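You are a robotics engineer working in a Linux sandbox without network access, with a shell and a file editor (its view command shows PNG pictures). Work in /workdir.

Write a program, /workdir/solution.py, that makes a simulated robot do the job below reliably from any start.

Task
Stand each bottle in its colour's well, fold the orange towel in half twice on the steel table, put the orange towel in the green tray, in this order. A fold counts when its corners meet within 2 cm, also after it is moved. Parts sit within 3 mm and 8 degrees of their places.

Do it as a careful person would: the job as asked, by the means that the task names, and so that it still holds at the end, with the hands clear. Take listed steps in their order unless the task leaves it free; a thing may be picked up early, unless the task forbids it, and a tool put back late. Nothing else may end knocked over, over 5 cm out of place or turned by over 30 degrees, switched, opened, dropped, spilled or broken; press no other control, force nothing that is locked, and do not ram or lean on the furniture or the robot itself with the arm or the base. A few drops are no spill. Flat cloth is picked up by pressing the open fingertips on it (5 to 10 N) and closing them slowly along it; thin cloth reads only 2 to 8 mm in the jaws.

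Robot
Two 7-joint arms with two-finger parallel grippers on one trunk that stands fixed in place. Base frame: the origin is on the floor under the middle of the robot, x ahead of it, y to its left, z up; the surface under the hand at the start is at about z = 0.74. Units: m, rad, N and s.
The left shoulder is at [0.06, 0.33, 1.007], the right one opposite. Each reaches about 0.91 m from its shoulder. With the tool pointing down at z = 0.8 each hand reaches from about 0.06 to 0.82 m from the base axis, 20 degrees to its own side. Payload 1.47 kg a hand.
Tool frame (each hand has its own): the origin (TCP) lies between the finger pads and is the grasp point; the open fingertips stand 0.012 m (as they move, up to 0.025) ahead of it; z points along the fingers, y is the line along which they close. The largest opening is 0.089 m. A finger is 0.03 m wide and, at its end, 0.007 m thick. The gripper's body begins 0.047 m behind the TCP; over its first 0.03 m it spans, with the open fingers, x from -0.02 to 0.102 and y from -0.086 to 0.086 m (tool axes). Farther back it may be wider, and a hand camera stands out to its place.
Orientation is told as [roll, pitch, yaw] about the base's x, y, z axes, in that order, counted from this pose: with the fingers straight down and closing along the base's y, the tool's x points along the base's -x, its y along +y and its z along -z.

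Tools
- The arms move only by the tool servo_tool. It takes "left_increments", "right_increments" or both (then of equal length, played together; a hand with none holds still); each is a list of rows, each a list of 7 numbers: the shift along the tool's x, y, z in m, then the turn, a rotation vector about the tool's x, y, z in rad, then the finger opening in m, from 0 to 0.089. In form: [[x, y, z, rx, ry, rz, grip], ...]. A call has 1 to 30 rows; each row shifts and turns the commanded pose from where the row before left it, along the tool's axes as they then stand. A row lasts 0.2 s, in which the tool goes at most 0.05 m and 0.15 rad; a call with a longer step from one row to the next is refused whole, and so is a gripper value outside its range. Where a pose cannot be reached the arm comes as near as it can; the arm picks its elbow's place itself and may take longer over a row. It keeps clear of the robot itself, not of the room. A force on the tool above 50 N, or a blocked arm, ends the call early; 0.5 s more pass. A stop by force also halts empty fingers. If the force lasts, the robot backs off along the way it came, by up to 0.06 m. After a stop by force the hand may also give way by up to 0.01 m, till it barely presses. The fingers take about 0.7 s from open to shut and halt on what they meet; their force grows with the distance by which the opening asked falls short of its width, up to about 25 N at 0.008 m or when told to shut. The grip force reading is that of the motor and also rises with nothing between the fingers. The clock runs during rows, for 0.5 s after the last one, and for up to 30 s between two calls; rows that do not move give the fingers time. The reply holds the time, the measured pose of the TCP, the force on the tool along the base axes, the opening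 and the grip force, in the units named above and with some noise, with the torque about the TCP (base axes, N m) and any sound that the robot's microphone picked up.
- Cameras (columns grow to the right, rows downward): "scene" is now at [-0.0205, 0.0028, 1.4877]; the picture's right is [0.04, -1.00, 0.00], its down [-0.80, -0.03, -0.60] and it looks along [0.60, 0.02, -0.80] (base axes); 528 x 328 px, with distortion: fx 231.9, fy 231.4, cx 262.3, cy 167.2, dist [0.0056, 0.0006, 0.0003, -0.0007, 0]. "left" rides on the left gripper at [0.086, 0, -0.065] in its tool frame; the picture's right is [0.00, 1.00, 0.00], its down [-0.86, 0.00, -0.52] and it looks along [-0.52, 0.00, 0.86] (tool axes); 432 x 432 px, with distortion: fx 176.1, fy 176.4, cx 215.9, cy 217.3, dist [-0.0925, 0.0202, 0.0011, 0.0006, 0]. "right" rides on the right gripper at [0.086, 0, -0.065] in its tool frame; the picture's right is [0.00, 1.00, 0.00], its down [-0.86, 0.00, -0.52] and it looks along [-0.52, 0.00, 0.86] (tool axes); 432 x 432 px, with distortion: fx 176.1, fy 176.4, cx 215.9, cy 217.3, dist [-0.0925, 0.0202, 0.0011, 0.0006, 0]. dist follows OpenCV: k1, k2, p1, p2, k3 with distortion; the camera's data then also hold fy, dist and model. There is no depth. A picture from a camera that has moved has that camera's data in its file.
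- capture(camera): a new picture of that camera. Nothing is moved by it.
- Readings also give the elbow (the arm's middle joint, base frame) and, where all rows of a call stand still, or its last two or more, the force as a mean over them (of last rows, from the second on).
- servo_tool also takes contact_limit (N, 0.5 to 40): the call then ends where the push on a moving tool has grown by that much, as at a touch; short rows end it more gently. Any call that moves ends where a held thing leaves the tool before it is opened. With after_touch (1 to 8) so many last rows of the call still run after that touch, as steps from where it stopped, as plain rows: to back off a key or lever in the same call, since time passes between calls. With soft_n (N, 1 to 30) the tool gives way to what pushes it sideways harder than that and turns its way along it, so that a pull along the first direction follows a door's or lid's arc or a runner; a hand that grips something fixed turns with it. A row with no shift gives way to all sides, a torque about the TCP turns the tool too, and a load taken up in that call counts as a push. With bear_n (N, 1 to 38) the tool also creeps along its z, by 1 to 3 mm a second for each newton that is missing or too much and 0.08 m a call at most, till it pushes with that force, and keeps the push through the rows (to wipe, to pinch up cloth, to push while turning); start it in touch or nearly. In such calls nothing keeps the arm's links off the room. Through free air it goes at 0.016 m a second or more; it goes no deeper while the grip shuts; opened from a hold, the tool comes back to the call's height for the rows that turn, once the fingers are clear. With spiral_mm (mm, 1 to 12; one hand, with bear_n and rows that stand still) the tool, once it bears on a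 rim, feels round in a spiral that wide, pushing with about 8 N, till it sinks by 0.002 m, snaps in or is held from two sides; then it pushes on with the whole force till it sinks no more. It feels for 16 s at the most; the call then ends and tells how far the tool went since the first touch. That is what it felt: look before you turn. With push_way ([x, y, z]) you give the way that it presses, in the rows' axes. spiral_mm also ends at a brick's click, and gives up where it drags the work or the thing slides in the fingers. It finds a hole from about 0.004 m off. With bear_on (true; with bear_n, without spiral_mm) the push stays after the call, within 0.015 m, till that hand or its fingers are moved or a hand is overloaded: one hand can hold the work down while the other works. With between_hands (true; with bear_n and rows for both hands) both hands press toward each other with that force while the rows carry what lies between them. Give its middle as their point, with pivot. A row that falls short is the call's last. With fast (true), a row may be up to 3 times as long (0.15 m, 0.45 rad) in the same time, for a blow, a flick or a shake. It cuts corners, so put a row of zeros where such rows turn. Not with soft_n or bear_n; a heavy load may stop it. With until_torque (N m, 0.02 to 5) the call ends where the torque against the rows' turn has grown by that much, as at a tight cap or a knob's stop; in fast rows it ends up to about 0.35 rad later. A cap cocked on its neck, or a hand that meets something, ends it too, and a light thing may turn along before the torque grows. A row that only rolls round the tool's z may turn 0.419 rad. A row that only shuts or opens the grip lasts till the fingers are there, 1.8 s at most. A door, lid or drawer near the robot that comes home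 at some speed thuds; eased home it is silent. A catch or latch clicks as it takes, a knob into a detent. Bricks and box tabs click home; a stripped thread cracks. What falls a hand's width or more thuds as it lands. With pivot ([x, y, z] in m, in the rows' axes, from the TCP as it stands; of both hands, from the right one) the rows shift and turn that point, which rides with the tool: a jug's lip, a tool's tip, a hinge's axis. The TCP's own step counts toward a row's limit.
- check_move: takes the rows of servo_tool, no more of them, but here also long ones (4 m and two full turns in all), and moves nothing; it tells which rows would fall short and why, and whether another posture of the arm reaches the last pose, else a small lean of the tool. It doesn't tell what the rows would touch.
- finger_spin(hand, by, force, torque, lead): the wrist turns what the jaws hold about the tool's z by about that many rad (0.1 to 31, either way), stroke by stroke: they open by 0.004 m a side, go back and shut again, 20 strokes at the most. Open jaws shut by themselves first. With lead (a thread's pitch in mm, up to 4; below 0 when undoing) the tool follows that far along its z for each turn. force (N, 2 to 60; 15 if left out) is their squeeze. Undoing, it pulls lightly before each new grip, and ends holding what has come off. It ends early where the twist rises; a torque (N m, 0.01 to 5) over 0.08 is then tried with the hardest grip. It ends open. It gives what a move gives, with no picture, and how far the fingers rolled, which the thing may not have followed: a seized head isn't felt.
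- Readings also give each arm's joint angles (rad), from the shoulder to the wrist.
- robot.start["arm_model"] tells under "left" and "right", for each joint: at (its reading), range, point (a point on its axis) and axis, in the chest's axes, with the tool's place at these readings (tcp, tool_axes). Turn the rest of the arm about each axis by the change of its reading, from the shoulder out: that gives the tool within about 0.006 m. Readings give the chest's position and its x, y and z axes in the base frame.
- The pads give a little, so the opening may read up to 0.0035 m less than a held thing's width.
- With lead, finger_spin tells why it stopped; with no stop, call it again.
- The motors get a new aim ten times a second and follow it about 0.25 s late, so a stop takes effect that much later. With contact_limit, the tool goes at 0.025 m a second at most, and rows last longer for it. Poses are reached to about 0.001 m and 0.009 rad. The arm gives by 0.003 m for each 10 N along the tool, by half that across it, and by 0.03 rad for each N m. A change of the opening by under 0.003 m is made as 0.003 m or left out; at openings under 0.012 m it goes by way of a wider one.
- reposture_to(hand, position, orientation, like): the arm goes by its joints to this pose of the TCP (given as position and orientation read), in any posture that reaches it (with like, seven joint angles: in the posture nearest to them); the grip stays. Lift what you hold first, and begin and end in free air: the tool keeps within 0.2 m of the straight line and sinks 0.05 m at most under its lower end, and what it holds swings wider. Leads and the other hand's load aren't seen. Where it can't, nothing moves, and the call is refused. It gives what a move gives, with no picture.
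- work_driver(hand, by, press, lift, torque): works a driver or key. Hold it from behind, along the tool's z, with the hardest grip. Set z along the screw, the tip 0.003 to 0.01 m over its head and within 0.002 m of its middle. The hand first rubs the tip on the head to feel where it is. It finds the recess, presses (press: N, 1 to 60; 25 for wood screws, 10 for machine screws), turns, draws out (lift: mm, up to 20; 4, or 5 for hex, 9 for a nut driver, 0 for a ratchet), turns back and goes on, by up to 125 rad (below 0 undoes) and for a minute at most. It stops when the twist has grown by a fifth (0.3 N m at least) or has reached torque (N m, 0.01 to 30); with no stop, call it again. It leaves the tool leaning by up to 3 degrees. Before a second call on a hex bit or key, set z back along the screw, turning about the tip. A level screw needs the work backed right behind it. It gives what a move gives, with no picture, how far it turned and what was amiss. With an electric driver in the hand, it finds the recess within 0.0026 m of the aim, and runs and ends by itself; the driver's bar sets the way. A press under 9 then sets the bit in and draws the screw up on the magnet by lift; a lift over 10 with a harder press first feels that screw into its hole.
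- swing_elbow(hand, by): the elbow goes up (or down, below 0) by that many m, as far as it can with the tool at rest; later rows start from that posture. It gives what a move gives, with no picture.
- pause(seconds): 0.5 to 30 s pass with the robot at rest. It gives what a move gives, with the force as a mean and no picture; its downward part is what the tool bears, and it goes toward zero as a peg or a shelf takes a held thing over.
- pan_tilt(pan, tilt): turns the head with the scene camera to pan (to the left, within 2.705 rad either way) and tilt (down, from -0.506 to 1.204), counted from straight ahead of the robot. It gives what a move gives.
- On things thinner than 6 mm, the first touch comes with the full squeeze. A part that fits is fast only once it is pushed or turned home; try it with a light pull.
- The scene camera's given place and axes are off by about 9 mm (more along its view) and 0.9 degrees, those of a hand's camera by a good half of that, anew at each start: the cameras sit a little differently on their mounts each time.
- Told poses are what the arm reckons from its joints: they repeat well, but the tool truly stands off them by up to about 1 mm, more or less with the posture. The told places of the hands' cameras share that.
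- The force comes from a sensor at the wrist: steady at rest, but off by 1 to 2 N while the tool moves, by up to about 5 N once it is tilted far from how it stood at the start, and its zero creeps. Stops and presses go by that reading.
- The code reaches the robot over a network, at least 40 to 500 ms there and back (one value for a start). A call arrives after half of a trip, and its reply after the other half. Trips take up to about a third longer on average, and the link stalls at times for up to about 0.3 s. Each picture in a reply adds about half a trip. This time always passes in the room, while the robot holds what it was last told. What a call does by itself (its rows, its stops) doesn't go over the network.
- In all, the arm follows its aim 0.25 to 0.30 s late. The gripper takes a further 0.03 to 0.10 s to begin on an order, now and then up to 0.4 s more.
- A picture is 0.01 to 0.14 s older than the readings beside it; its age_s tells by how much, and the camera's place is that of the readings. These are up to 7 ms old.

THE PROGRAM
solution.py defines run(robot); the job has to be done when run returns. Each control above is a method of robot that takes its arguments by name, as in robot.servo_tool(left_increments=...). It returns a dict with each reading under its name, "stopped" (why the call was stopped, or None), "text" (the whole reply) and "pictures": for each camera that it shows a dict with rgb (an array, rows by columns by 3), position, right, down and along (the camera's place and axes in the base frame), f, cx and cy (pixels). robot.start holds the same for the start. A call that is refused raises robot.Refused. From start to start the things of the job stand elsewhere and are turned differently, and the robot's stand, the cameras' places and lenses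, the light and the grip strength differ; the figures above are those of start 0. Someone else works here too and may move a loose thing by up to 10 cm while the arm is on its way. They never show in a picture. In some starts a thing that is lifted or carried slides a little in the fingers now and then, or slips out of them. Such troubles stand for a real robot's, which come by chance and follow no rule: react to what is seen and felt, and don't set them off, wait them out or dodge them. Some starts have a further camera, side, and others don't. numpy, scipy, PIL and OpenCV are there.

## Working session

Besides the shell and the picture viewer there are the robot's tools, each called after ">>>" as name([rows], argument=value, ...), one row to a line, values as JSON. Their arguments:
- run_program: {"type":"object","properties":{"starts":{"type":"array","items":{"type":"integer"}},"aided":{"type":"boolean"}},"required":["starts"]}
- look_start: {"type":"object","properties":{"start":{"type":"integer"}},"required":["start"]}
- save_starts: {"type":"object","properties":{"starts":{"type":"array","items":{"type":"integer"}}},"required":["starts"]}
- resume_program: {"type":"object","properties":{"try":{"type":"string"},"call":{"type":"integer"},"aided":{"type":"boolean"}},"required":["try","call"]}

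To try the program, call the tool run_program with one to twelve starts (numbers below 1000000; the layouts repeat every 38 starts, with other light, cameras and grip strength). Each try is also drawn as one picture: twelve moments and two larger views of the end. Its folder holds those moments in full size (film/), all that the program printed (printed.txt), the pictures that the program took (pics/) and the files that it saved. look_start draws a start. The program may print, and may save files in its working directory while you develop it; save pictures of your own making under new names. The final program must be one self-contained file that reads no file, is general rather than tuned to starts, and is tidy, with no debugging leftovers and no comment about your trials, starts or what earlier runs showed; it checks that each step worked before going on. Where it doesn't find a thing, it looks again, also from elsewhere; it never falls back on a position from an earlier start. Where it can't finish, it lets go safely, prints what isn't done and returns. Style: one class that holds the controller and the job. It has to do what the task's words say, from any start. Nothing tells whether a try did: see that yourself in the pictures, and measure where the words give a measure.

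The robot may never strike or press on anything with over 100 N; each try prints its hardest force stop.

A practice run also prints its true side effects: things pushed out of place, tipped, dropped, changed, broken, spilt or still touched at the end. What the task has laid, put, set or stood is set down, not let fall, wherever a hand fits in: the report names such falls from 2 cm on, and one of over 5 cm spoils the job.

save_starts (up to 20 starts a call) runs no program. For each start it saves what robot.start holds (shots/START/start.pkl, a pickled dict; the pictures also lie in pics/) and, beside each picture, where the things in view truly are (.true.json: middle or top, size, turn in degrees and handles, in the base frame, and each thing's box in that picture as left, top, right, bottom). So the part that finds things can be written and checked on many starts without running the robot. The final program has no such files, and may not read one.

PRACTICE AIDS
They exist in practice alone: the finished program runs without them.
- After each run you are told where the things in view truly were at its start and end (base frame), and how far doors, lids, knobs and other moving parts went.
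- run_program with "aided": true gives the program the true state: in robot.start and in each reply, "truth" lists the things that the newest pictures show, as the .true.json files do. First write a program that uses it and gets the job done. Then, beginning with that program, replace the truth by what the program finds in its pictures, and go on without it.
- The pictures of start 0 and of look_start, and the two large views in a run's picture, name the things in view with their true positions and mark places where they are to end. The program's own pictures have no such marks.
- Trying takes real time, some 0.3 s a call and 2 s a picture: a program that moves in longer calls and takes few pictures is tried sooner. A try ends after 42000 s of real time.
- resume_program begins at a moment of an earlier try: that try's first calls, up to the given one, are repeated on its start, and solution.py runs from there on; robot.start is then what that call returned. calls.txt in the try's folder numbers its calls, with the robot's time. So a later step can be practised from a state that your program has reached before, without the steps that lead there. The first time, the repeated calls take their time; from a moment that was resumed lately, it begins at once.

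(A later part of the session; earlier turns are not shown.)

```bash
cd /workdir; ls; wc -l src/* dev/*.py; cat src/a_head.py src/b_cam.py
```

```text
dev
pics
runs
shots
solution.py
src
start0
   196 src/a_head.py
   194 src/b_cam.py
    67 src/c_bottle.py
    55 src/d_cloth.py
   180 src/e_ctrl.py
   279 src/f_bottles.py
   287 src/g_towel.py
    30 dev/base0.py
    88 dev/base1.py
    18 dev/brief.py
    30 dev/cloth1.py
    84 dev/cloth2.py
    30 dev/cloth3.py
    44 dev/cloth4.py
    10 dev/corn.py
    40 dev/exp.py
    17 dev/geo.py
     3 dev/keys.py
     1 dev/keys37.py
    17 dev/kin.py
     6 dev/layouts.py
    14 dev/lib.py
    10 dev/mont.py
    27 dev/plan.py
    19 dev/show.py
    29 dev/stats.py
    14 dev/t1.py
    15 dev/t10.py
    16 dev/t11.py
     6 dev/t2.py
    44 dev/t3.py
    23 dev/t4.py
    34 dev/t5.py
    10 dev/t6.py
    11 dev/t7.py
    21 dev/t8.py
    13 dev/t9.py
     1 dev/trays.py
     6 dev/truth.py
    37 dev/wrap.py
  2026 total
"""Stand seven bottles in their wells, fold the towel twice and lay it in the tray."""
from types import SimpleNamespace

import cv2
import numpy as np
from scipy.ndimage import gaussian_filter1d, map_coordinates, maximum_filter
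from scipy.optimize import least_squares
from scipy.spatial.transform import Rotation

UP = np.array([0.0, 0.0, 1.0])
AHEAD = np.array([1.0, 0.0, 0.0])
LEFT = np.array([0.0, 1.0, 0.0])
TABLE = 0.74

# The bottles, in the order of their wells from left to right.
NAMES = ("red", "yellow", "blue", "green", "white", "purple", "pink")
RADIUS = np.array([0.032, 0.027, 0.040, 0.022, 0.035, 0.025, 0.030]) / 2
HEIGHT = np.array([0.089, 0.079, 0.069, 0.094, 0.074, 0.084, 0.064])
WHITE = NAMES.index("white")
# Hue in degrees, the spread of that hue, and the least saturation.
HUES = {"red": (0, 9, 0.30), "yellow": (49, 13, 0.30), "blue": (220, 20, 0.25), "green": (124, 22, 0.22),
        "purple": (272, 22, 0.22), "pink": (-20, 11, 0.22), "towel": (21, 11, 0.40), "tray": (93, 24, 0.08)}

# The rack: the height of its top, the pitch of the wells, the width of the ring round each.
RACK_TOP = TABLE + 0.0303
PITCH = 0.055
RING = 0.0071
WELL_DEPTH = 0.026
# How far the table reaches from the middle well toward the robot, and to each side.
TABLE_FRONT, TABLE_SIDE = 0.39, 0.62

TOWEL = np.array([0.28, 0.42])
HANG = 0.153                    # how far the twice folded towel hangs below the fingertips
TRAY = np.array([0.28, 0.22])
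TRAY_FLOOR, TRAY_RIM = TABLE + 0.004, TABLE + 0.03

OPEN = 0.089
LOOK_DOWN = 0.54                # the lean at which a hand's camera looks straight down
CARRY = TABLE + 0.115           # a carried bottle's foot, or a fingertip, clears every bottle at this height

CAMERA = np.array([0.086, 0.0, -0.065])
DOWNWARD = np.diag([-1.0, 1.0, -1.0])
HANDS = ("left", "right")
PARK = {"left": np.array([0.36, 0.46, 1.02]), "right": np.array([0.40, -0.42, 1.02])}
SHOULDER = {"left": np.array([0.06, 0.33, 1.007]), "right": np.array([0.06, -0.33, 1.007])}


# ---------------------------------------------------------------- geometry

def unit(v):
    return v / np.linalg.norm(v)


def at(p, z):
    return np.array([p[0], p[1], z])


def level(angle):
    return np.array([np.cos(angle), np.sin(angle), 0.0])


def bearing(v):
    return np.arctan2(v[1], v[0])


def wrap(angle, period=2 * np.pi):
    return (angle + period / 2) % period - period / 2


def turn(vector):
    return cv2.Rodrigues(np.asarray(vector, float))[0]


def turn_vector(matrix):
    return Rotation.from_matrix(matrix).as_rotvec()


def tool(head, lean=0.0):
    """Tool axes with the camera toward `head` and the fingers leaning that way by `lean`."""
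    c, s = np.cos(lean), np.sin(lean)
    return turn(UP * head) @ np.array([[c, 0, s], [0, -1, 0], [s, 0, -c]])


def tilted(axes, way, angle):
    """The same axes, tilted so that the fingers point toward the level direction `way`."""
    return turn(np.cross(way, UP) * angle) @ axes


def tip_reach(width):
    """How far the fingertips stand ahead of the TCP."""
    return np.interp(width, [0, 0.02, 0.04, 0.06, 0.089], [0.025, 0.0245, 0.023, 0.020, 0.012])


def grid(*axes):
    return np.stack(np.meshgrid(*axes, indexing="ij"), -1)


def ramp(value, low, high):
    return np.clip((value - low) / (high - low), 0, 1)


def circle(count):
    angles = np.linspace(0, 2 * np.pi, count, endpoint=False)
    return np.c_[np.cos(angles), np.sin(angles), 0 * angles]


def other(hand):
    return HANDS[hand == "left"]


def tips_at(point, axes):
    """The pose of a shut hand whose fingertips are at `point`."""
    return point - axes[:, 2] * 0.024, axes


def inner_tip_at(point, axes, outward, roll, width, reach=None):
    """The pose, rolled about the level axes' x, that has the pad edge of the finger opposite `outward` at `point`."""
    rolled = tilted(axes, -outward, roll)
    across = outward * np.cos(roll) - UP * np.sin(roll)
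    return point + across * width / 2 - rolled[:, 2] * (tip_reach(width) if reach is None else reach), rolled


def row(start, goal, width):
    """The servo_tool row that leads from one pose to another."""
    return [*map(float, (goal[0] - start[0]) @ start[1]), *map(float, turn_vector(start[1].T @ goal[1])), float(width)]


def still(width, count=1):
    return [[0.0] * 6 + [float(width)]] * count


def swing_between(hand, start, goal):
    """Split a change of pose into a swing about the vertical that keeps the wrist in range, and the rest."""
    sides = [bearing(place - SHOULDER[hand]) for place, _ in (start, goal)]
    heads = [bearing(axes[:, 1]) + np.pi / 2 for _, axes in (start, goal)]
    swing = wrap(heads[1] - sides[1]) - wrap(heads[0] - sides[0]) + wrap(sides[1] - sides[0])
    return swing, turn_vector(start[1].T @ turn(-UP * swing) @ goal[1])


# ---------------------------------------------------------------- the arm and the room it needs

def forward(arm, joints):
    """The tool's place and axes, and each joint's point and axis, in the chest's frame."""
    rotation, shift, points, axes = np.eye(3), np.zeros(3), [], []
    for point, axis, angle in zip(np.array(arm["point"]), np.array(arm["axis"]), joints - arm["at"]):
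        points.append(rotation @ point + shift)
        axes.append(rotation @ axis)
        step = turn(unit(axis) * angle)
        shift, rotation = shift + rotation @ (point - step @ point), rotation @ step
    return rotation @ arm["tcp"] + shift, rotation @ np.array(arm["tool_axes"]).T, np.array(points), np.array(axes)


def inverse(arm, hand, place, axes):
    """Joint angles, elbow up, for a pose in the chest's frame; None if it is out of reach."""
    mirror = 1 if hand == "right" else -1
    side = bearing(place - arm["point"][0])
    joints = np.array([mirror * side, 0.2, 0, 1.9, 0, 1.0, -mirror * wrap(bearing(axes[:, 1]) + np.pi / 2 - side)])
    low, high = np.array(arm["range"]).T
    for _ in range(40):
        tcp, rotation, points, hinges = forward(arm, joints)
        error = np.r_[place - tcp, 0.3 * cv2.Rodrigues(axes @ rotation.T)[0].ravel(), -0.03 * joints[2]]
        if abs(error).max() < 2e-4:
            break
        jacobian = np.vstack([np.cross(hinges, tcp - points).T, 0.3 * hinges.T, 0.03 * np.eye(7)[2]])
        change = np.linalg.solve(jacobian.T @ jacobian + 1e-4 * np.eye(7), jacobian.T @ error)
        joints = np.clip(joints + change * min(1, 0.4 / (abs(change).max() + 1e-9)), low + 0.1, high - 0.1)
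    return joints if np.linalg.norm(error[:6]) < 0.002 else None


def hand_boxes(width):
    """Boxes round the fingers, the palm, the camera and the wrist, in tool axes: (box, low or high, xyz)."""
    tip, boxes = tip_reach(width), []
    for front, back, thick, wide in ((0, 0.02, 0.010, 0.016), (0.02, 0.036, 0.013, 0.016),
                                     (0.036, 0.047, 0.023, 0.018), (0.047, 0.08, 0.038, 0.02)):
        boxes += [[[-wide, y, tip - back], [wide, y + thick, tip - front]] for y in (width / 2, -width / 2 - thick)]
    return np.array(boxes + [[[-0.04, -0.065, -0.16], [0.04, 0.065, -0.05]],
                             [[0.0, -0.04, -0.11], [0.104, 0.04, -0.047]],
                             [[-0.05, -0.05, -0.28], [0.05, 0.05, -0.16]]])


def box_corners(boxes):
    return np.array([grid(*box.T).reshape(-1, 3) for box in boxes]).reshape(-1, 3)


def box_distance(points, low, high):
    """The distance of points from a box; below zero inside it."""
    beyond = np.maximum(low - points, points - high)
    return np.linalg.norm(np.maximum(beyond, 0), axis=-1) + np.minimum(beyond.max(-1), 0)


def bottle_surface(k, foot, axis):
    side = unit(np.cross(axis, AHEAD if axis[2] > 0.7 else UP))
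    ring = circle(10)[:, :2] @ np.array([side, np.cross(axis, side)]) * RADIUS[k]
    body = [foot + axis * t + ring for t in np.linspace(0, HEIGHT[k] - 0.016, 7)]
    return np.vstack(body + [foot + axis * HEIGHT[k] + share * ring for share in (0.3, 0.82)])


# ---------------------------------------------------------------- pictures

def new_view(picture, hand, pose, width):
    return SimpleNamespace(
        hand=hand, pose=pose, width=width, rgb=picture["rgb"].astype(np.float32), masks={}, hsv=None,
        told_at=np.array(picture["position"], float),
        told_axes=np.array([picture["right"], picture["down"], picture["along"]], float).T,
        lens=np.array([[picture["f"], 0, picture["cx"]], [0, picture.get("fy", picture["f"]), picture["cy"]], [0, 0, 1]]),
        dist=np.array(picture.get("dist", np.zeros(5)), float))


def mounted(view, error):
    """Correct the camera's told place and axes by its mounting error: a shift and a turn in its own axes."""
    view.at = view.told_at + view.told_axes @ error[:3]
    view.axes = view.told_axes @ turn(error[3:])
    return view


def project(view, points):
    local = (points - view.at) @ view.axes
    depth = np.maximum(local[..., 2], 1e-3)
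    x, y = local[..., 0] / depth, local[..., 1] / depth
    k1, k2, p1, p2 = view.dist[:4]
    r = np.minimum(x * x + y * y, 9.0)
    gain = 1 + k1 * r + k2 * r * r
    u = x * gain + 2 * p1 * x * y + p2 * (r + 2 * x * x)
    v = y * gain + 2 * p2 * x * y + p1 * (r + 2 * y * y)
    return np.clip(np.stack([u, v], -1) * view.lens.diagonal()[:2] + view.lens[:2, 2], -2e3, 2e3)


def on_plane(view, pixels, z):
    """Where the rays through these pixels meet the level plane at height z."""
    flat = cv2.undistortPointsIter(np.asarray(pixels, float).reshape(-1, 1, 2), view.lens, view.dist,
                                   None, None, (cv2.TERM_CRITERIA_COUNT, 12, 0)).reshape(-1, 2)
    rays = np.c_[flat, np.ones(len(flat))] @ view.axes.T
    return view.at + rays * (z - view.at[2]) / np.minimum(rays[:, 2:], -1e-3)


def sample(image, pixels, outside=0.0):
    return map_coordinates(image, [pixels[..., 1], pixels[..., 0]], order=1, cval=outside)


def balance(view):
    """Take out the colour cast and the exposure, with the steel table as grey; mark what the hand hides."""
    rows, columns = view.rgb.shape[:2]
    place, axes = view.pose
    view.clear = np.ones((rows, columns), np.float32)
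    palm = np.array([[0.02, -0.1, -0.07], [0.042, 0.1, -0.05]])
    for box in [*hand_boxes(view.width)[:8], palm]:
        points = grid(*np.linspace(*box, 5).T).reshape(-1, 3)
        hull = cv2.convexHull(project(view, place + points @ axes.T).astype(np.int32))
        cv2.fillConvexPoly(view.clear, hull, 0)
    view.clear = cv2.erode(view.clear, np.ones((5, 5)))
    pixels = grid(np.arange(0, columns, 4), np.arange(0, rows, 4)).reshape(-1, 2)
    spots, colours = on_plane(view, pixels, TABLE), view.rgb[pixels[:, 1], pixels[:, 0]] + 1
    grey = ((view.clear[pixels[:, 1], pixels[:, 0]] > 0) & (colours.max(1) < 1.5 * colours.min(1))
            & (colours.max(1) < 235) & (colours.min(1) > 35))
    steel = grey & (abs(spots[:, 0] - 0.62) < 0.25) & (abs(spots[:, 1]) < 0.6)
    colours = colours[steel] if steel.sum() > 100 else colours[grey] if grey.sum() > 100 else np.full((1, 3), 128.0)
    gain = np.median(colours / colours.mean(1, keepdims=True), 0) * np.median(colours.mean(1))
    view.rgb = (view.rgb / gain).astype(np.float32)
    view.hsv = cv2.cvtColor(cv2.GaussianBlur(view.rgb, (0, 0), 0.6) + 0.03, cv2.COLOR_RGB2HSV)
    view.value = view.rgb.max(2)
    return view


def mask(view, name):
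    """How well each pixel shows this colour, from 0 to 1."""
    if name not in view.masks:
        hue, saturation, value = np.moveaxis(view.hsv, 2, 0)
        if name == "white":
            match = ramp(value, 0.75, 1.25) * ramp(saturation, 0.35, 0.2)
        elif name == "paper":
            match = ramp(value, 1.15, 1.45) * ramp(saturation, 0.35, 0.2)
        elif name == "tinted":
            match = ramp(saturation, 0.2, 0.4)
        elif name == "dark":
            match = ramp(value, 0.9, 0.45) * ramp(saturation, 0.45, 0.3)
        else:
            centre, spread, least = HUES[name]
            match = (ramp(abs(wrap(hue - centre, 360)), 1.4 * spread, 0.7 * spread)
                     * ramp(saturation, 0.6 * least, 1.4 * least) * ramp(value, 0.12, 0.25))
        view.masks[name] = (match * view.clear).astype(np.float32)
    return view.masks[name]


def steps(profiles, offsets):
    """The offset and the strength of the steepest fall along each profile."""
    slope = -gaussian_filter1d(profiles, 2, axis=-1, order=1, mode="nearest")
    whole = np.isfinite(slope).all(-1)
    slope = np.nan_to_num(slope)
    best = slope[..., 1:-1].argmax(-1)[..., None] + 1
    a, b, c = (np.take_along_axis(slope, best + i, -1)[..., 0] for i in (-1, 0, 1))
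    part = np.clip(0.5 * (a - c) / np.minimum(a - 2 * b + c, -1e-9), -1, 1)
    return offsets[best[..., 0]] + part * (offsets[1] - offsets[0]), b * whole * (b >= a) * (b >= c)


def robust_solve(matrix, values, scale, weights=1.0):
    """Linear least squares that gives little weight to outliers; returns the solution and the residuals."""
    residual = np.zeros(len(values))
    for width in scale * np.array([8, 8, 4, 2, 1, 1, 1]):
        w = weights / np.sqrt(1 + (residual / width) ** 2)
        solution = np.linalg.lstsq(matrix * w[:, None], values * w, rcond=None)[0]
        residual = values - matrix @ solution
    return solution, residual


# ---------------------------------------------------------------- the rack

def wells_of(rack):
    """The middles of the seven wells; the rack is (x, y, z, yaw) of its middle well."""
    return rack[:3] + np.outer(3 - np.arange(7), level(rack[3] + np.pi / 2)) * PITCH


def find_rack(views):
    """Match the row of coloured rings on the rack's top; returns the rack and how many rings support it."""
    step = 0.002
    plane = grid(np.arange(0.5, 1.0, step), np.arange(-0.5, 0.45, step), [RACK_TOP])[:, :, 0]
    distance = np.hypot(*np.moveaxis(grid(*[np.arange(-18, 19) * step] * 2), -1, 0))
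    pixels = [project(view, plane) for view in views]
    answers = {}
    for k in set(range(7)) - {WHITE}:
        ring = abs(distance - RADIUS[k] - 0.004) < 0.003
        hole, beyond = distance < RADIUS[k] - 0.002, abs(distance - RADIUS[k] - 0.0125) < 0.002
        kernel = ring / ring.sum() - hole / hole.sum() - beyond / beyond.sum()
        seen = [cv2.filter2D(sample(mask(view, NAMES[k]), uv), -1, kernel) for view, uv in zip(views, pixels)]
        answers[k] = maximum_filter(np.clip(np.max(seen, 0), 0, 0.5), 4)
    best = (-1.0,)
    for yaw in np.radians([0, -3, 3, -6, 6]):
        shifts = np.round(wells_of(np.array([0, 0, 0, yaw]))[:, :2] / step).astype(int)
        rings = np.array([np.roll(answer, -shifts[k], (0, 1)) for k, answer in answers.items()])
        total = cv2.GaussianBlur(rings.sum(0), (0, 0), 1.0) * (1 - abs(yaw))
        i, j = np.unravel_index(total.argmax(), total.shape)
        if total[i, j] > best[0]:
            best = (total[i, j], np.r_[plane[i, j], yaw], int((rings[:, i, j] > 0.12).sum()))
    return best[1:]


def fit_ring(view, centre, k, spans=(0.005, 0.003, 0.002), least=34):
    """Fit the outer edge of ring k near `centre`; returns its middle, or None if too little of it shows."""
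    outward, radius = circle(48), RADIUS[k] + RING
    for span in spans:
        offsets = np.arange(-span, span + 1e-9, 0.00025)
        pixels = project(view, centre + outward[:, None] * (radius + offsets)[:, None])
        found, strength = steps(sample(view.value, pixels, np.nan), offsets)
        good = (strength > 0.012) & (sample(view.clear, pixels).min(1) > 0.5)
        if good.sum() < least:
            return None
        solution, residual = robust_solve(np.c_[outward[good, :2], np.ones(good.sum())], found[good], 0.0003)
        centre, radius = centre + at(solution, 0), radius + solution[2]
    fits = (abs(residual) < 0.0006).sum() >= least and abs(radius - RADIUS[k] - RING) < 0.002
    return centre if fits else None


def ring_marks(view, wells):
    """The pixels of the rings' middles in this view, as (k, pixel)."""
    shifts = grid(*[np.arange(-0.02, 0.0201, 0.002)] * 2, [0.0]).reshape(-1, 1, 3)
    total = 0
    for k, well in enumerate(wells):
        for radius, sign in ((RADIUS[k] + 0.004, 1), (RADIUS[k] - 0.004, -1)):
            pixels = project(view, well + shifts + circle(12) * radius)
            total = total + sign * sample(mask(view, NAMES[k]), pixels).mean(1)
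    shift = shifts[np.argmax(total), 0]
    centres = [fit_ring(view, well + shift, k) for k, well in enumerate(wells)]
    return [(k, project(view, centre)) for k, centre in enumerate(centres) if centre is not None]


def calibrate(views, rack, mounts):
    """Solve for the rack and both cameras' mounting errors from the rings in all views."""
    hands = list(mounts)
    state = np.r_[rack, np.ravel([mounts[hand] for hand in hands])]
    leeway = np.r_[0.0002, np.tile([0.005] * 3 + [0.009] * 3, len(hands))]

    def apply(state):
        for view in views:
            mounted(view, state[4:].reshape(-1, 6)[hands.index(view.hand)])
        return wells_of(state[:4])

    def misfit(state):
        wells = apply(state)
        errors = [project(view, wells[k]) - pixel for view, k, pixel in marks]
        return np.r_[np.ravel(errors), 0.2 * np.r_[state[2] - RACK_TOP, state[4:]] / leeway]

    for _ in range(3):
        wells = apply(state)
        marks = [(view, k, pixel) for view in views for k, pixel in ring_marks(view, wells)]
        fit = least_squares(misfit, state, loss="soft_l1", f_scale=0.3, x_scale=0.001)
        state = fit.x
    apply(state)
    close = np.hypot(*fit.fun[:2 * len(marks)].reshape(-1, 2).T) < 0.7
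    support = {hand: sum(ok and mark[0].hand == hand for ok, mark in zip(close, marks)) for hand in hands}
    return state[:4], dict(zip(hands, state[4:].reshape(-1, 6))), support
```

```bash
cd /workdir; cat src/c_bottle.py src/d_cloth.py src/e_ctrl.py
```

```text
# ---------------------------------------------------------------- the bottles

def bottle_match(view, k, feet, frames):
    """How well one view shows bottle k; each frame's rows are its axis, across it, and toward the camera."""
    r, h = RADIUS[k], HEIGHT[k]

    def seen(name, points):
        return sample(mask(view, name), project(view, feet[:, None] + np.array(points) @ frames)).mean(1)

    def band(heights, radius=r):
        return [[t, s * radius, np.sqrt(1 - s * s) * radius] for t in heights for s in (-0.7, 0, 0.7)]

    def beside(heights, radius=r, sides=(-1, 1)):
        return [[t, s * (radius + gap), 0] for t in heights for s in sides for gap in (0.002, 0.004)]

    foot, shoulder, label = [0.003, 0.013, 0.023], [h - 0.023, h - 0.018], [0.031, h - 0.030]
    around = [beside([h - 0.008, h], 0.8 * r + 0.001, [side]) for side in (-1, 1)]
    around += [band(shoulder), [[h + 0.004, s * 0.5 * r, -0.8 * r - 0.003] for s in (-1, 0, 1)]]
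    cap = seen("dark", band([h - 0.010, h - 0.005], 0.8 * r)) - np.max([seen("dark", p) for p in around], 0)
    if k == WHITE:
        body = shoulder + label + foot[1:]
        printed = np.min([seen("paper", beside(foot + label, r + 0.003, [side])) for side in (-1, 1)], 0)
        return (cap * (0.5 + 0.5 * seen("white", band(body))) * (1 - printed) + 0.3 * seen("white", band(body))
                - 0.3 * seen("white", beside(body)) - seen("tinted", band(shoulder + foot)))
    name = NAMES[k]
    return (0.3 * cap + 0.45 * seen(name, band(foot)) + 0.35 * seen(name, band(shoulder))
            - 0.15 * seen(name, band(label + [-0.004])) - 0.4 * seen(name, beside(foot + shoulder)))


def bottle_score(views, k, feet, axes, least_weight):
    """How well bottle k, with its foot at `feet` and its axis along `axes`, explains the views; about 1 at best."""
    total, weights = 0, 0
    for view in views:
        sight = view.at - feet - axes * HEIGHT[k] / 2
        across = np.cross(sight / np.linalg.norm(sight, axis=1, keepdims=True), axes)
        sidelong = np.linalg.norm(across, axis=1)
        across /= sidelong[:, None] + 1e-9
        frames = np.stack([axes, across, np.cross(axes, across)], 1)
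        ends = project(view, feet[:, None] + np.array([[0, 0, RADIUS[k]], [HEIGHT[k], 0, 0]]) @ frames)
        weight = sample(view.clear, ends).min(1) * ramp(sidelong, 0.05, 0.5)
        total, weights = total + weight * bottle_match(view, k, feet, frames), weights + weight
    return total / np.maximum(weights, least_weight)


def find_bottle(views, k, spots, lying=False, least_weight=1.6):
    """The best pose of bottle k over these spots of the table, standing or lying: (score, foot, axis)."""
    name, mark = ("dark", HEIGHT[k] - 0.006) if k == WHITE else (NAMES[k], 0.013)
    marks = spots + UP * (RADIUS[k] if lying else mark)
    marks = marks[np.max([sample(mask(view, name), project(view, marks)) for view in views], 0) > 0.3]
    if not len(marks):
        return -1.0, None, None
    yaws = np.linspace(0, 2 * np.pi, 24, endpoint=False) if lying else [0.0]
    poses = np.c_[np.repeat(marks, len(yaws), 0), np.tile(yaws, len(marks))]

    def placed(poses):
        axes = np.c_[np.cos(poses[:, 3]), np.sin(poses[:, 3]), 0 * poses[:, 3]] if lying else UP + 0 * poses[:, :3]
        return poses[:, :3] - axes * mark, axes

    moves = grid([-1, 0, 1], [-1, 0, 1], [0], [-20, 0, 20] if lying else [0]).reshape(-1, 4)
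    for step, kept in ((0.003, 12), (0.002, 6), (0.001, 3), (0.001, 1), (0.0005, 1), (0.00025, 1)):
        poses = poses[np.argsort(-bottle_score(views, k, *placed(poses), least_weight))[:kept]]
        poses = np.unique((poses[:, None] + moves * step).reshape(-1, 4).round(6), axis=0)
    scores = bottle_score(views, k, *placed(poses), least_weight)
    feet, axes = placed(poses)
    return scores.max(), feet[scores.argmax()], axes[scores.argmax()]


# ---------------------------------------------------------------- the towel and the tray

def outline(views, name, z, rack, least=0.004):
    """The rectangle round the largest patch of this colour on the table, seen on the plane at height z.

    Its axis u points away from the robot and v to the left; `whole` tells that no part of it is out of sight.
    """
    step = 0.002
    plane = grid(rack[0] + np.arange(-0.45, 0.25, step), rack[1] + np.arange(-0.63, 0.63, step), [z])[:, :, 0]
    pixels = [project(view, plane) for view in views]
    seen = sum(sample(view.clear, uv) for view, uv in zip(views, pixels))
    patch = sum(sample(mask(view, name), uv) for view, uv in zip(views, pixels)) > 0.5 * np.maximum(seen, 0.5)
    patch = cv2.morphologyEx(patch.astype(np.uint8), cv2.MORPH_OPEN, np.ones((2, 2)), anchor=(1, 1))
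    contours = cv2.findContours(patch, cv2.RETR_EXTERNAL, cv2.CHAIN_APPROX_NONE)[0]
    contour = max(contours, key=lambda c: cv2.contourArea(cv2.convexHull(c)), default=None)
    if contour is None or cv2.contourArea(cv2.convexHull(contour)) * step ** 2 < least:
        return None
    columns, rows = contour[:, 0].T
    border = plane[rows, columns]
    hidden = maximum_filter(seen < 0.5, 7)[rows, columns]
    angle = wrap(-np.radians(cv2.minAreaRect(contour)[2]), np.pi / 2)
    for _ in range(2):
        u, v = level(angle), level(angle + np.pi / 2)
        local = border @ np.array([u, v]).T
        low, high = np.percentile(local, [4, 96], axis=0)
        middle, size = (low + high) / 2, high - low
        local -= middle
        side = (abs(local) - size / 2).argmax(1)
        sign = np.sign(local[np.arange(len(side)), side])
        along = local[np.arange(len(side)), 1 - side] * (1 - 2 * side)
        terms = np.c_[side == 0, side == 1, (side == 0) * sign, (side == 1) * sign, -along]
        shown = ~hidden if (~hidden).sum() > 20 else hidden
        gaps = local[np.arange(len(side)), side] - sign * size[side] / 2
        change = robust_solve(terms[shown], gaps[shown], 0.003)[0]
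        centre = at((middle[0] + change[0]) * u + (middle[1] + change[1]) * v, TABLE)
        size, angle = size + 2 * change[2:4] + step, angle + change[4]
    return SimpleNamespace(centre=centre, u=level(angle), v=level(angle + np.pi / 2), size=size, border=border,
                           whole=hidden.mean() < 0.03, fill=cv2.contourArea(contour) * step ** 2 / size.prod())


def towel_edge(view, point, outward, thickness, span=0.03):
    """The point of the towel's edge on the line through `point` along `outward`; None if it isn't seen."""
    offsets = np.arange(-span, span + 1e-9, 0.0005)
    lines = at(point, TABLE + thickness) + np.outer(np.linspace(-0.012, 0.012, 7), np.cross(UP, outward))
    pixels = project(view, lines[:, None] + outward * offsets[:, None])
    orange = sample(mask(view, "towel"), pixels) > 0.5
    last = len(offsets) - 1 - orange[:, ::-1].argmax(1)
    near = abs(np.arange(len(offsets)) - last[:, None]) <= 10
    redness = np.where(near, sample(view.rgb[..., 0] - view.rgb[..., 2], pixels), np.nan)
    half = (np.nanmax(redness, 1) + np.nanmin(redness, 1)) / 2
    found = offsets[last] + ((redness > half[:, None]).sum(1) - 10.5) * 0.0005
    good = (last > 10) & (last < len(offsets) - 11) & (np.where(near, sample(view.clear, pixels), 1).min(1) > 0.5)
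    return at(point + outward * np.median(found[good]), TABLE) if good.sum() >= 3 else None


class Job:
    """The controller and the job."""

    def __init__(self, robot):
        self.robot = robot
        self.state = robot.start
        self.arms = robot.start["arm_model"]
        self.chest = np.array(robot.start["chest position"], float)
        self.width = {hand: min(OPEN, robot.start[hand + "_width"]) for hand in HANDS}
        self.mounts = {hand: np.zeros(6) for hand in HANDS}
        self.rack = self.tray = self.towel = None
        self.bottles = {}       # foot and axis of each bottle that has been found
        self.seated = set()
        self.done = []

    # ------------------------------------------------------------ moving

    def pose(self, hand):
        axes = Rotation.from_euler("xyz", self.state[hand + "_orientation"]).as_matrix() @ DOWNWARD
        return np.array(self.state[hand + "_position"], float), axes

    def play(self, rows, **options):
        """Play rows for one hand or both; returns why they were stopped, or None."""
        for first in range(0, max(map(len, rows.values())), 30):
            part = {hand: each[first:first + 30] for hand, each in rows.items()}
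            self.state = self.robot.servo_tool(**{hand + "_increments": part[hand] for hand in part}, **options)
            self.width.update({hand: part[hand][-1][6] for hand in part})
            if self.state["stopped"]:
                break
        return self.state["stopped"]

    def follow(self, paths, width=None, speed=0.045, spin=0.145, rest=0, **options):
        """Lead each hand through its list of poses, in step; returns why the move was stopped, or None."""
        widths = {hand: self.width[hand] if width is None else width for hand in paths}
        now = {hand: self.pose(hand) for hand in paths}
        rows = {hand: [] for hand in paths}
        for goals in zip(*paths.values()):
            legs = [(hand, now[hand], goal, *swing_between(hand, now[hand], goal)) for hand, goal in zip(paths, goals)]
            count = 1 + int(max(max(np.linalg.norm(goal[0] - start[0]) / speed,
                                    np.linalg.norm(UP * swing + start[1] @ tilt) / spin)
                                for _, start, goal, swing, tilt in legs))
            for hand, start, goal, swing, tilt in legs:
                for s in np.arange(1, count + 1) / count:
                    pose = start[0] + (goal[0] - start[0]) * s, turn(UP * swing * s) @ start[1] @ turn(tilt * s)
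                    rows[hand].append(row(now[hand], pose, widths[hand]))
                    now[hand] = pose
        return self.play({hand: rows[hand] + still(widths[hand], rest) for hand in paths}, **options)

    def move(self, hand, *poses, **options):
        return self.follow({hand: poses}, **options)

    def is_at(self, hand, pose, within=0.008):
        place, axes = self.pose(hand)
        return np.linalg.norm(place - pose[0]) < within and np.linalg.norm(turn_vector(axes.T @ pose[1])) < 0.05

    def go(self, hand, *poses, **options):
        """Move through free air and make sure of the arrival; returns whether the hand got there."""
        if self.move(hand, *poses, **options):
            return False
        return self.is_at(hand, poses[-1]) or (not self.move(hand, poses[-1], **options) and self.is_at(hand, poses[-1]))

    def rise(self, hand, z=CARRY + 0.04, **options):
        place, axes = self.pose(hand)
        return place[2] > z - 0.005 or not self.move(hand, (at(place, z), axes), **options)

    def fingers(self, hands, width, rest=3, **options):
        return self.play({hand: still(width, rest) for hand in hands}, **options)

    def joints_for(self, hand, pose):
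        return inverse(self.arms[hand], hand, pose[0] - self.chest, pose[1])

    def reaches(self, hand, *poses, spare=0.012):
        """Whether the arm reaches all these poses without stretching out or folding up."""
        for place, axes in poses:
            wrist = place - axes[:, 2] * 0.25 - SHOULDER[hand]
            if (np.linalg.norm(wrist) > 0.76 or np.hypot(*wrist[:2]) < 0.17
                    or self.joints_for(hand, (place + unit(wrist) * spare, axes)) is None):
                return False
        return True

    def reposture(self, hand, pose):
        """Go to a pose high over the table by the joints, ending with the elbow up."""
        joints = self.joints_for(hand, pose)
        like = {} if joints is None else {"like": joints.tolist()}
        orientation = Rotation.from_matrix(pose[1] @ DOWNWARD).as_euler("xyz").tolist()
        try:
            self.state = self.robot.reposture_to(hand=hand, position=pose[0].tolist(), orientation=orientation, **like)
        except self.robot.Refused:
            self.move(hand, pose)

    def square_elbow(self, hand):
        """The elbow wanders in the course of many moves; bring it back up if it has."""
        joints = self.joints_for(hand, self.pose(hand))
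        if joints is None or abs(joints - self.state[hand + "_joint angles"]).max() > 0.6:
            self.reposture(hand, self.pose(hand))

    def lane(self, place):
        """The nearest place at which a hand can travel and turn well clear of the card behind the rack."""
        return np.array([min(place[0], self.rack[0] - 0.11), place[1], place[2]])

    def route(self, hand, goal):
        """The poses that lead a raised hand to a raised goal by way of the lane."""
        place, axes = self.pose(hand)
        poses = [(self.lane(place), axes)] * (self.lane(place)[0] < place[0] - 0.005)
        return poses + [(self.lane(goal[0]), goal[1])] * (self.lane(goal[0])[0] < goal[0][0] - 0.005) + [goal]

    def park(self, hand):
        pose = PARK[hand], tool(0, 0.2)
        if not self.is_at(hand, pose, 0.02):
            self.rise(hand)
            self.move(hand, *self.route(hand, pose))
            self.square_elbow(hand)

    # ------------------------------------------------------------ looking

    def look(self, hand):
        picture = self.robot.capture(camera=hand)["pictures"][hand]
        view = new_view(picture, hand, self.pose(hand), self.state[hand + "_width"])
        return balance(mounted(view, self.mounts[hand]))

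    def look_from(self, hand, x, y, head=0.0, lean=LOOK_DOWN, z=1.0):
        """A picture from about this place, drawn into the range that suits the arm."""
        offset = at([x, y], 0) - at(SHOULDER[hand], 0)
        place = at(SHOULDER[hand] + unit(offset) * np.clip(np.linalg.norm(offset), 0.32, 0.66), z)
        self.rise(hand)
        self.move(hand, (place, tool(head, lean)), width=OPEN, rest=1)
        return self.look(hand)

    def find_the_rack(self):
        views = []
        for hand, x, y in (("right", 0.42, -0.35), ("left", 0.36, 0.38)):
            self.reposture(hand, (np.array([x, y, 1.02]), tool(0, LOOK_DOWN)))
            views.append(self.look(hand))
        self.rack, rings = find_rack(views)
        for y in (0.0, -0.2, 0.15):
            if rings >= 3:
                break
            views.append(self.look_from("right", 0.5, y, z=1.06))
            self.rack, rings = find_rack(views)
        if rings < 2:
            raise RuntimeError("the rack was not found")
        self.tray = self.find_patch("tray", TRAY_RIM, TRAY, views[0])

    def find_patch(self, name, z, size, view=None):
        """The outline of the tray or the towel, all of it in sight; the right hand looks until it has it."""
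        aim = self.rack[:3] - (0.15, 0.4, 0) if name == "tray" else self.rack[:3] - (0.22, 0, 0)
        found = None
        for shift in ((0, 0), (0.03, 0.05), (-0.03, -0.1), (0.05, 0.15)):
            if view is None:
                self.park("left")
                view = self.look_from("right", aim[0] - 0.16 + shift[0], aim[1] + shift[1], z=1.05)
            patch, view = outline([view], name, z, self.rack), None
            if patch and patch.whole and (size is None or abs(patch.size - size).max() < 0.03):
                return patch
            if patch:
                aim, found = patch.centre, patch
        if found is None:
            raise RuntimeError(f"the {name} was not found")
        return found

    def calibrate_cameras(self):
        """Look at the rings from four sides with each hand, to learn how its camera sits."""
        views = []
        for _ in range(2):
            for hand in ("right", "left"):
                self.park(other(hand))
                toward = at(self.rack[:3] - SHOULDER[hand], 0)
                way, mirror = unit(toward), 1 if hand == "left" else -1
                for back, z, spin, lean, tilt in ((0.16, 0.98, -1.6, 0.45, 0.25), (0.10, 0.99, 0, 0.7, 0),
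                                                  (0.16, 0.98, 1.6, 0.1, 0.25), (0.3, 1.1, 0, LOOK_DOWN, 0)):
                    axes = tilted(tool(bearing(way) + mirror * spin, lean), way, tilt)
                    camera = at(SHOULDER[hand] + way * min(np.linalg.norm(toward) - back, 0.66), z)
                    self.move(hand, (camera - axes @ CAMERA, axes), width=OPEN, rest=1)
                    views.append(self.look(hand))
            self.rack, self.mounts, support = calibrate(views, self.rack, self.mounts)
            if min(support.values()) >= 8:
                return
        raise RuntimeError("the wells could not be made out")
```

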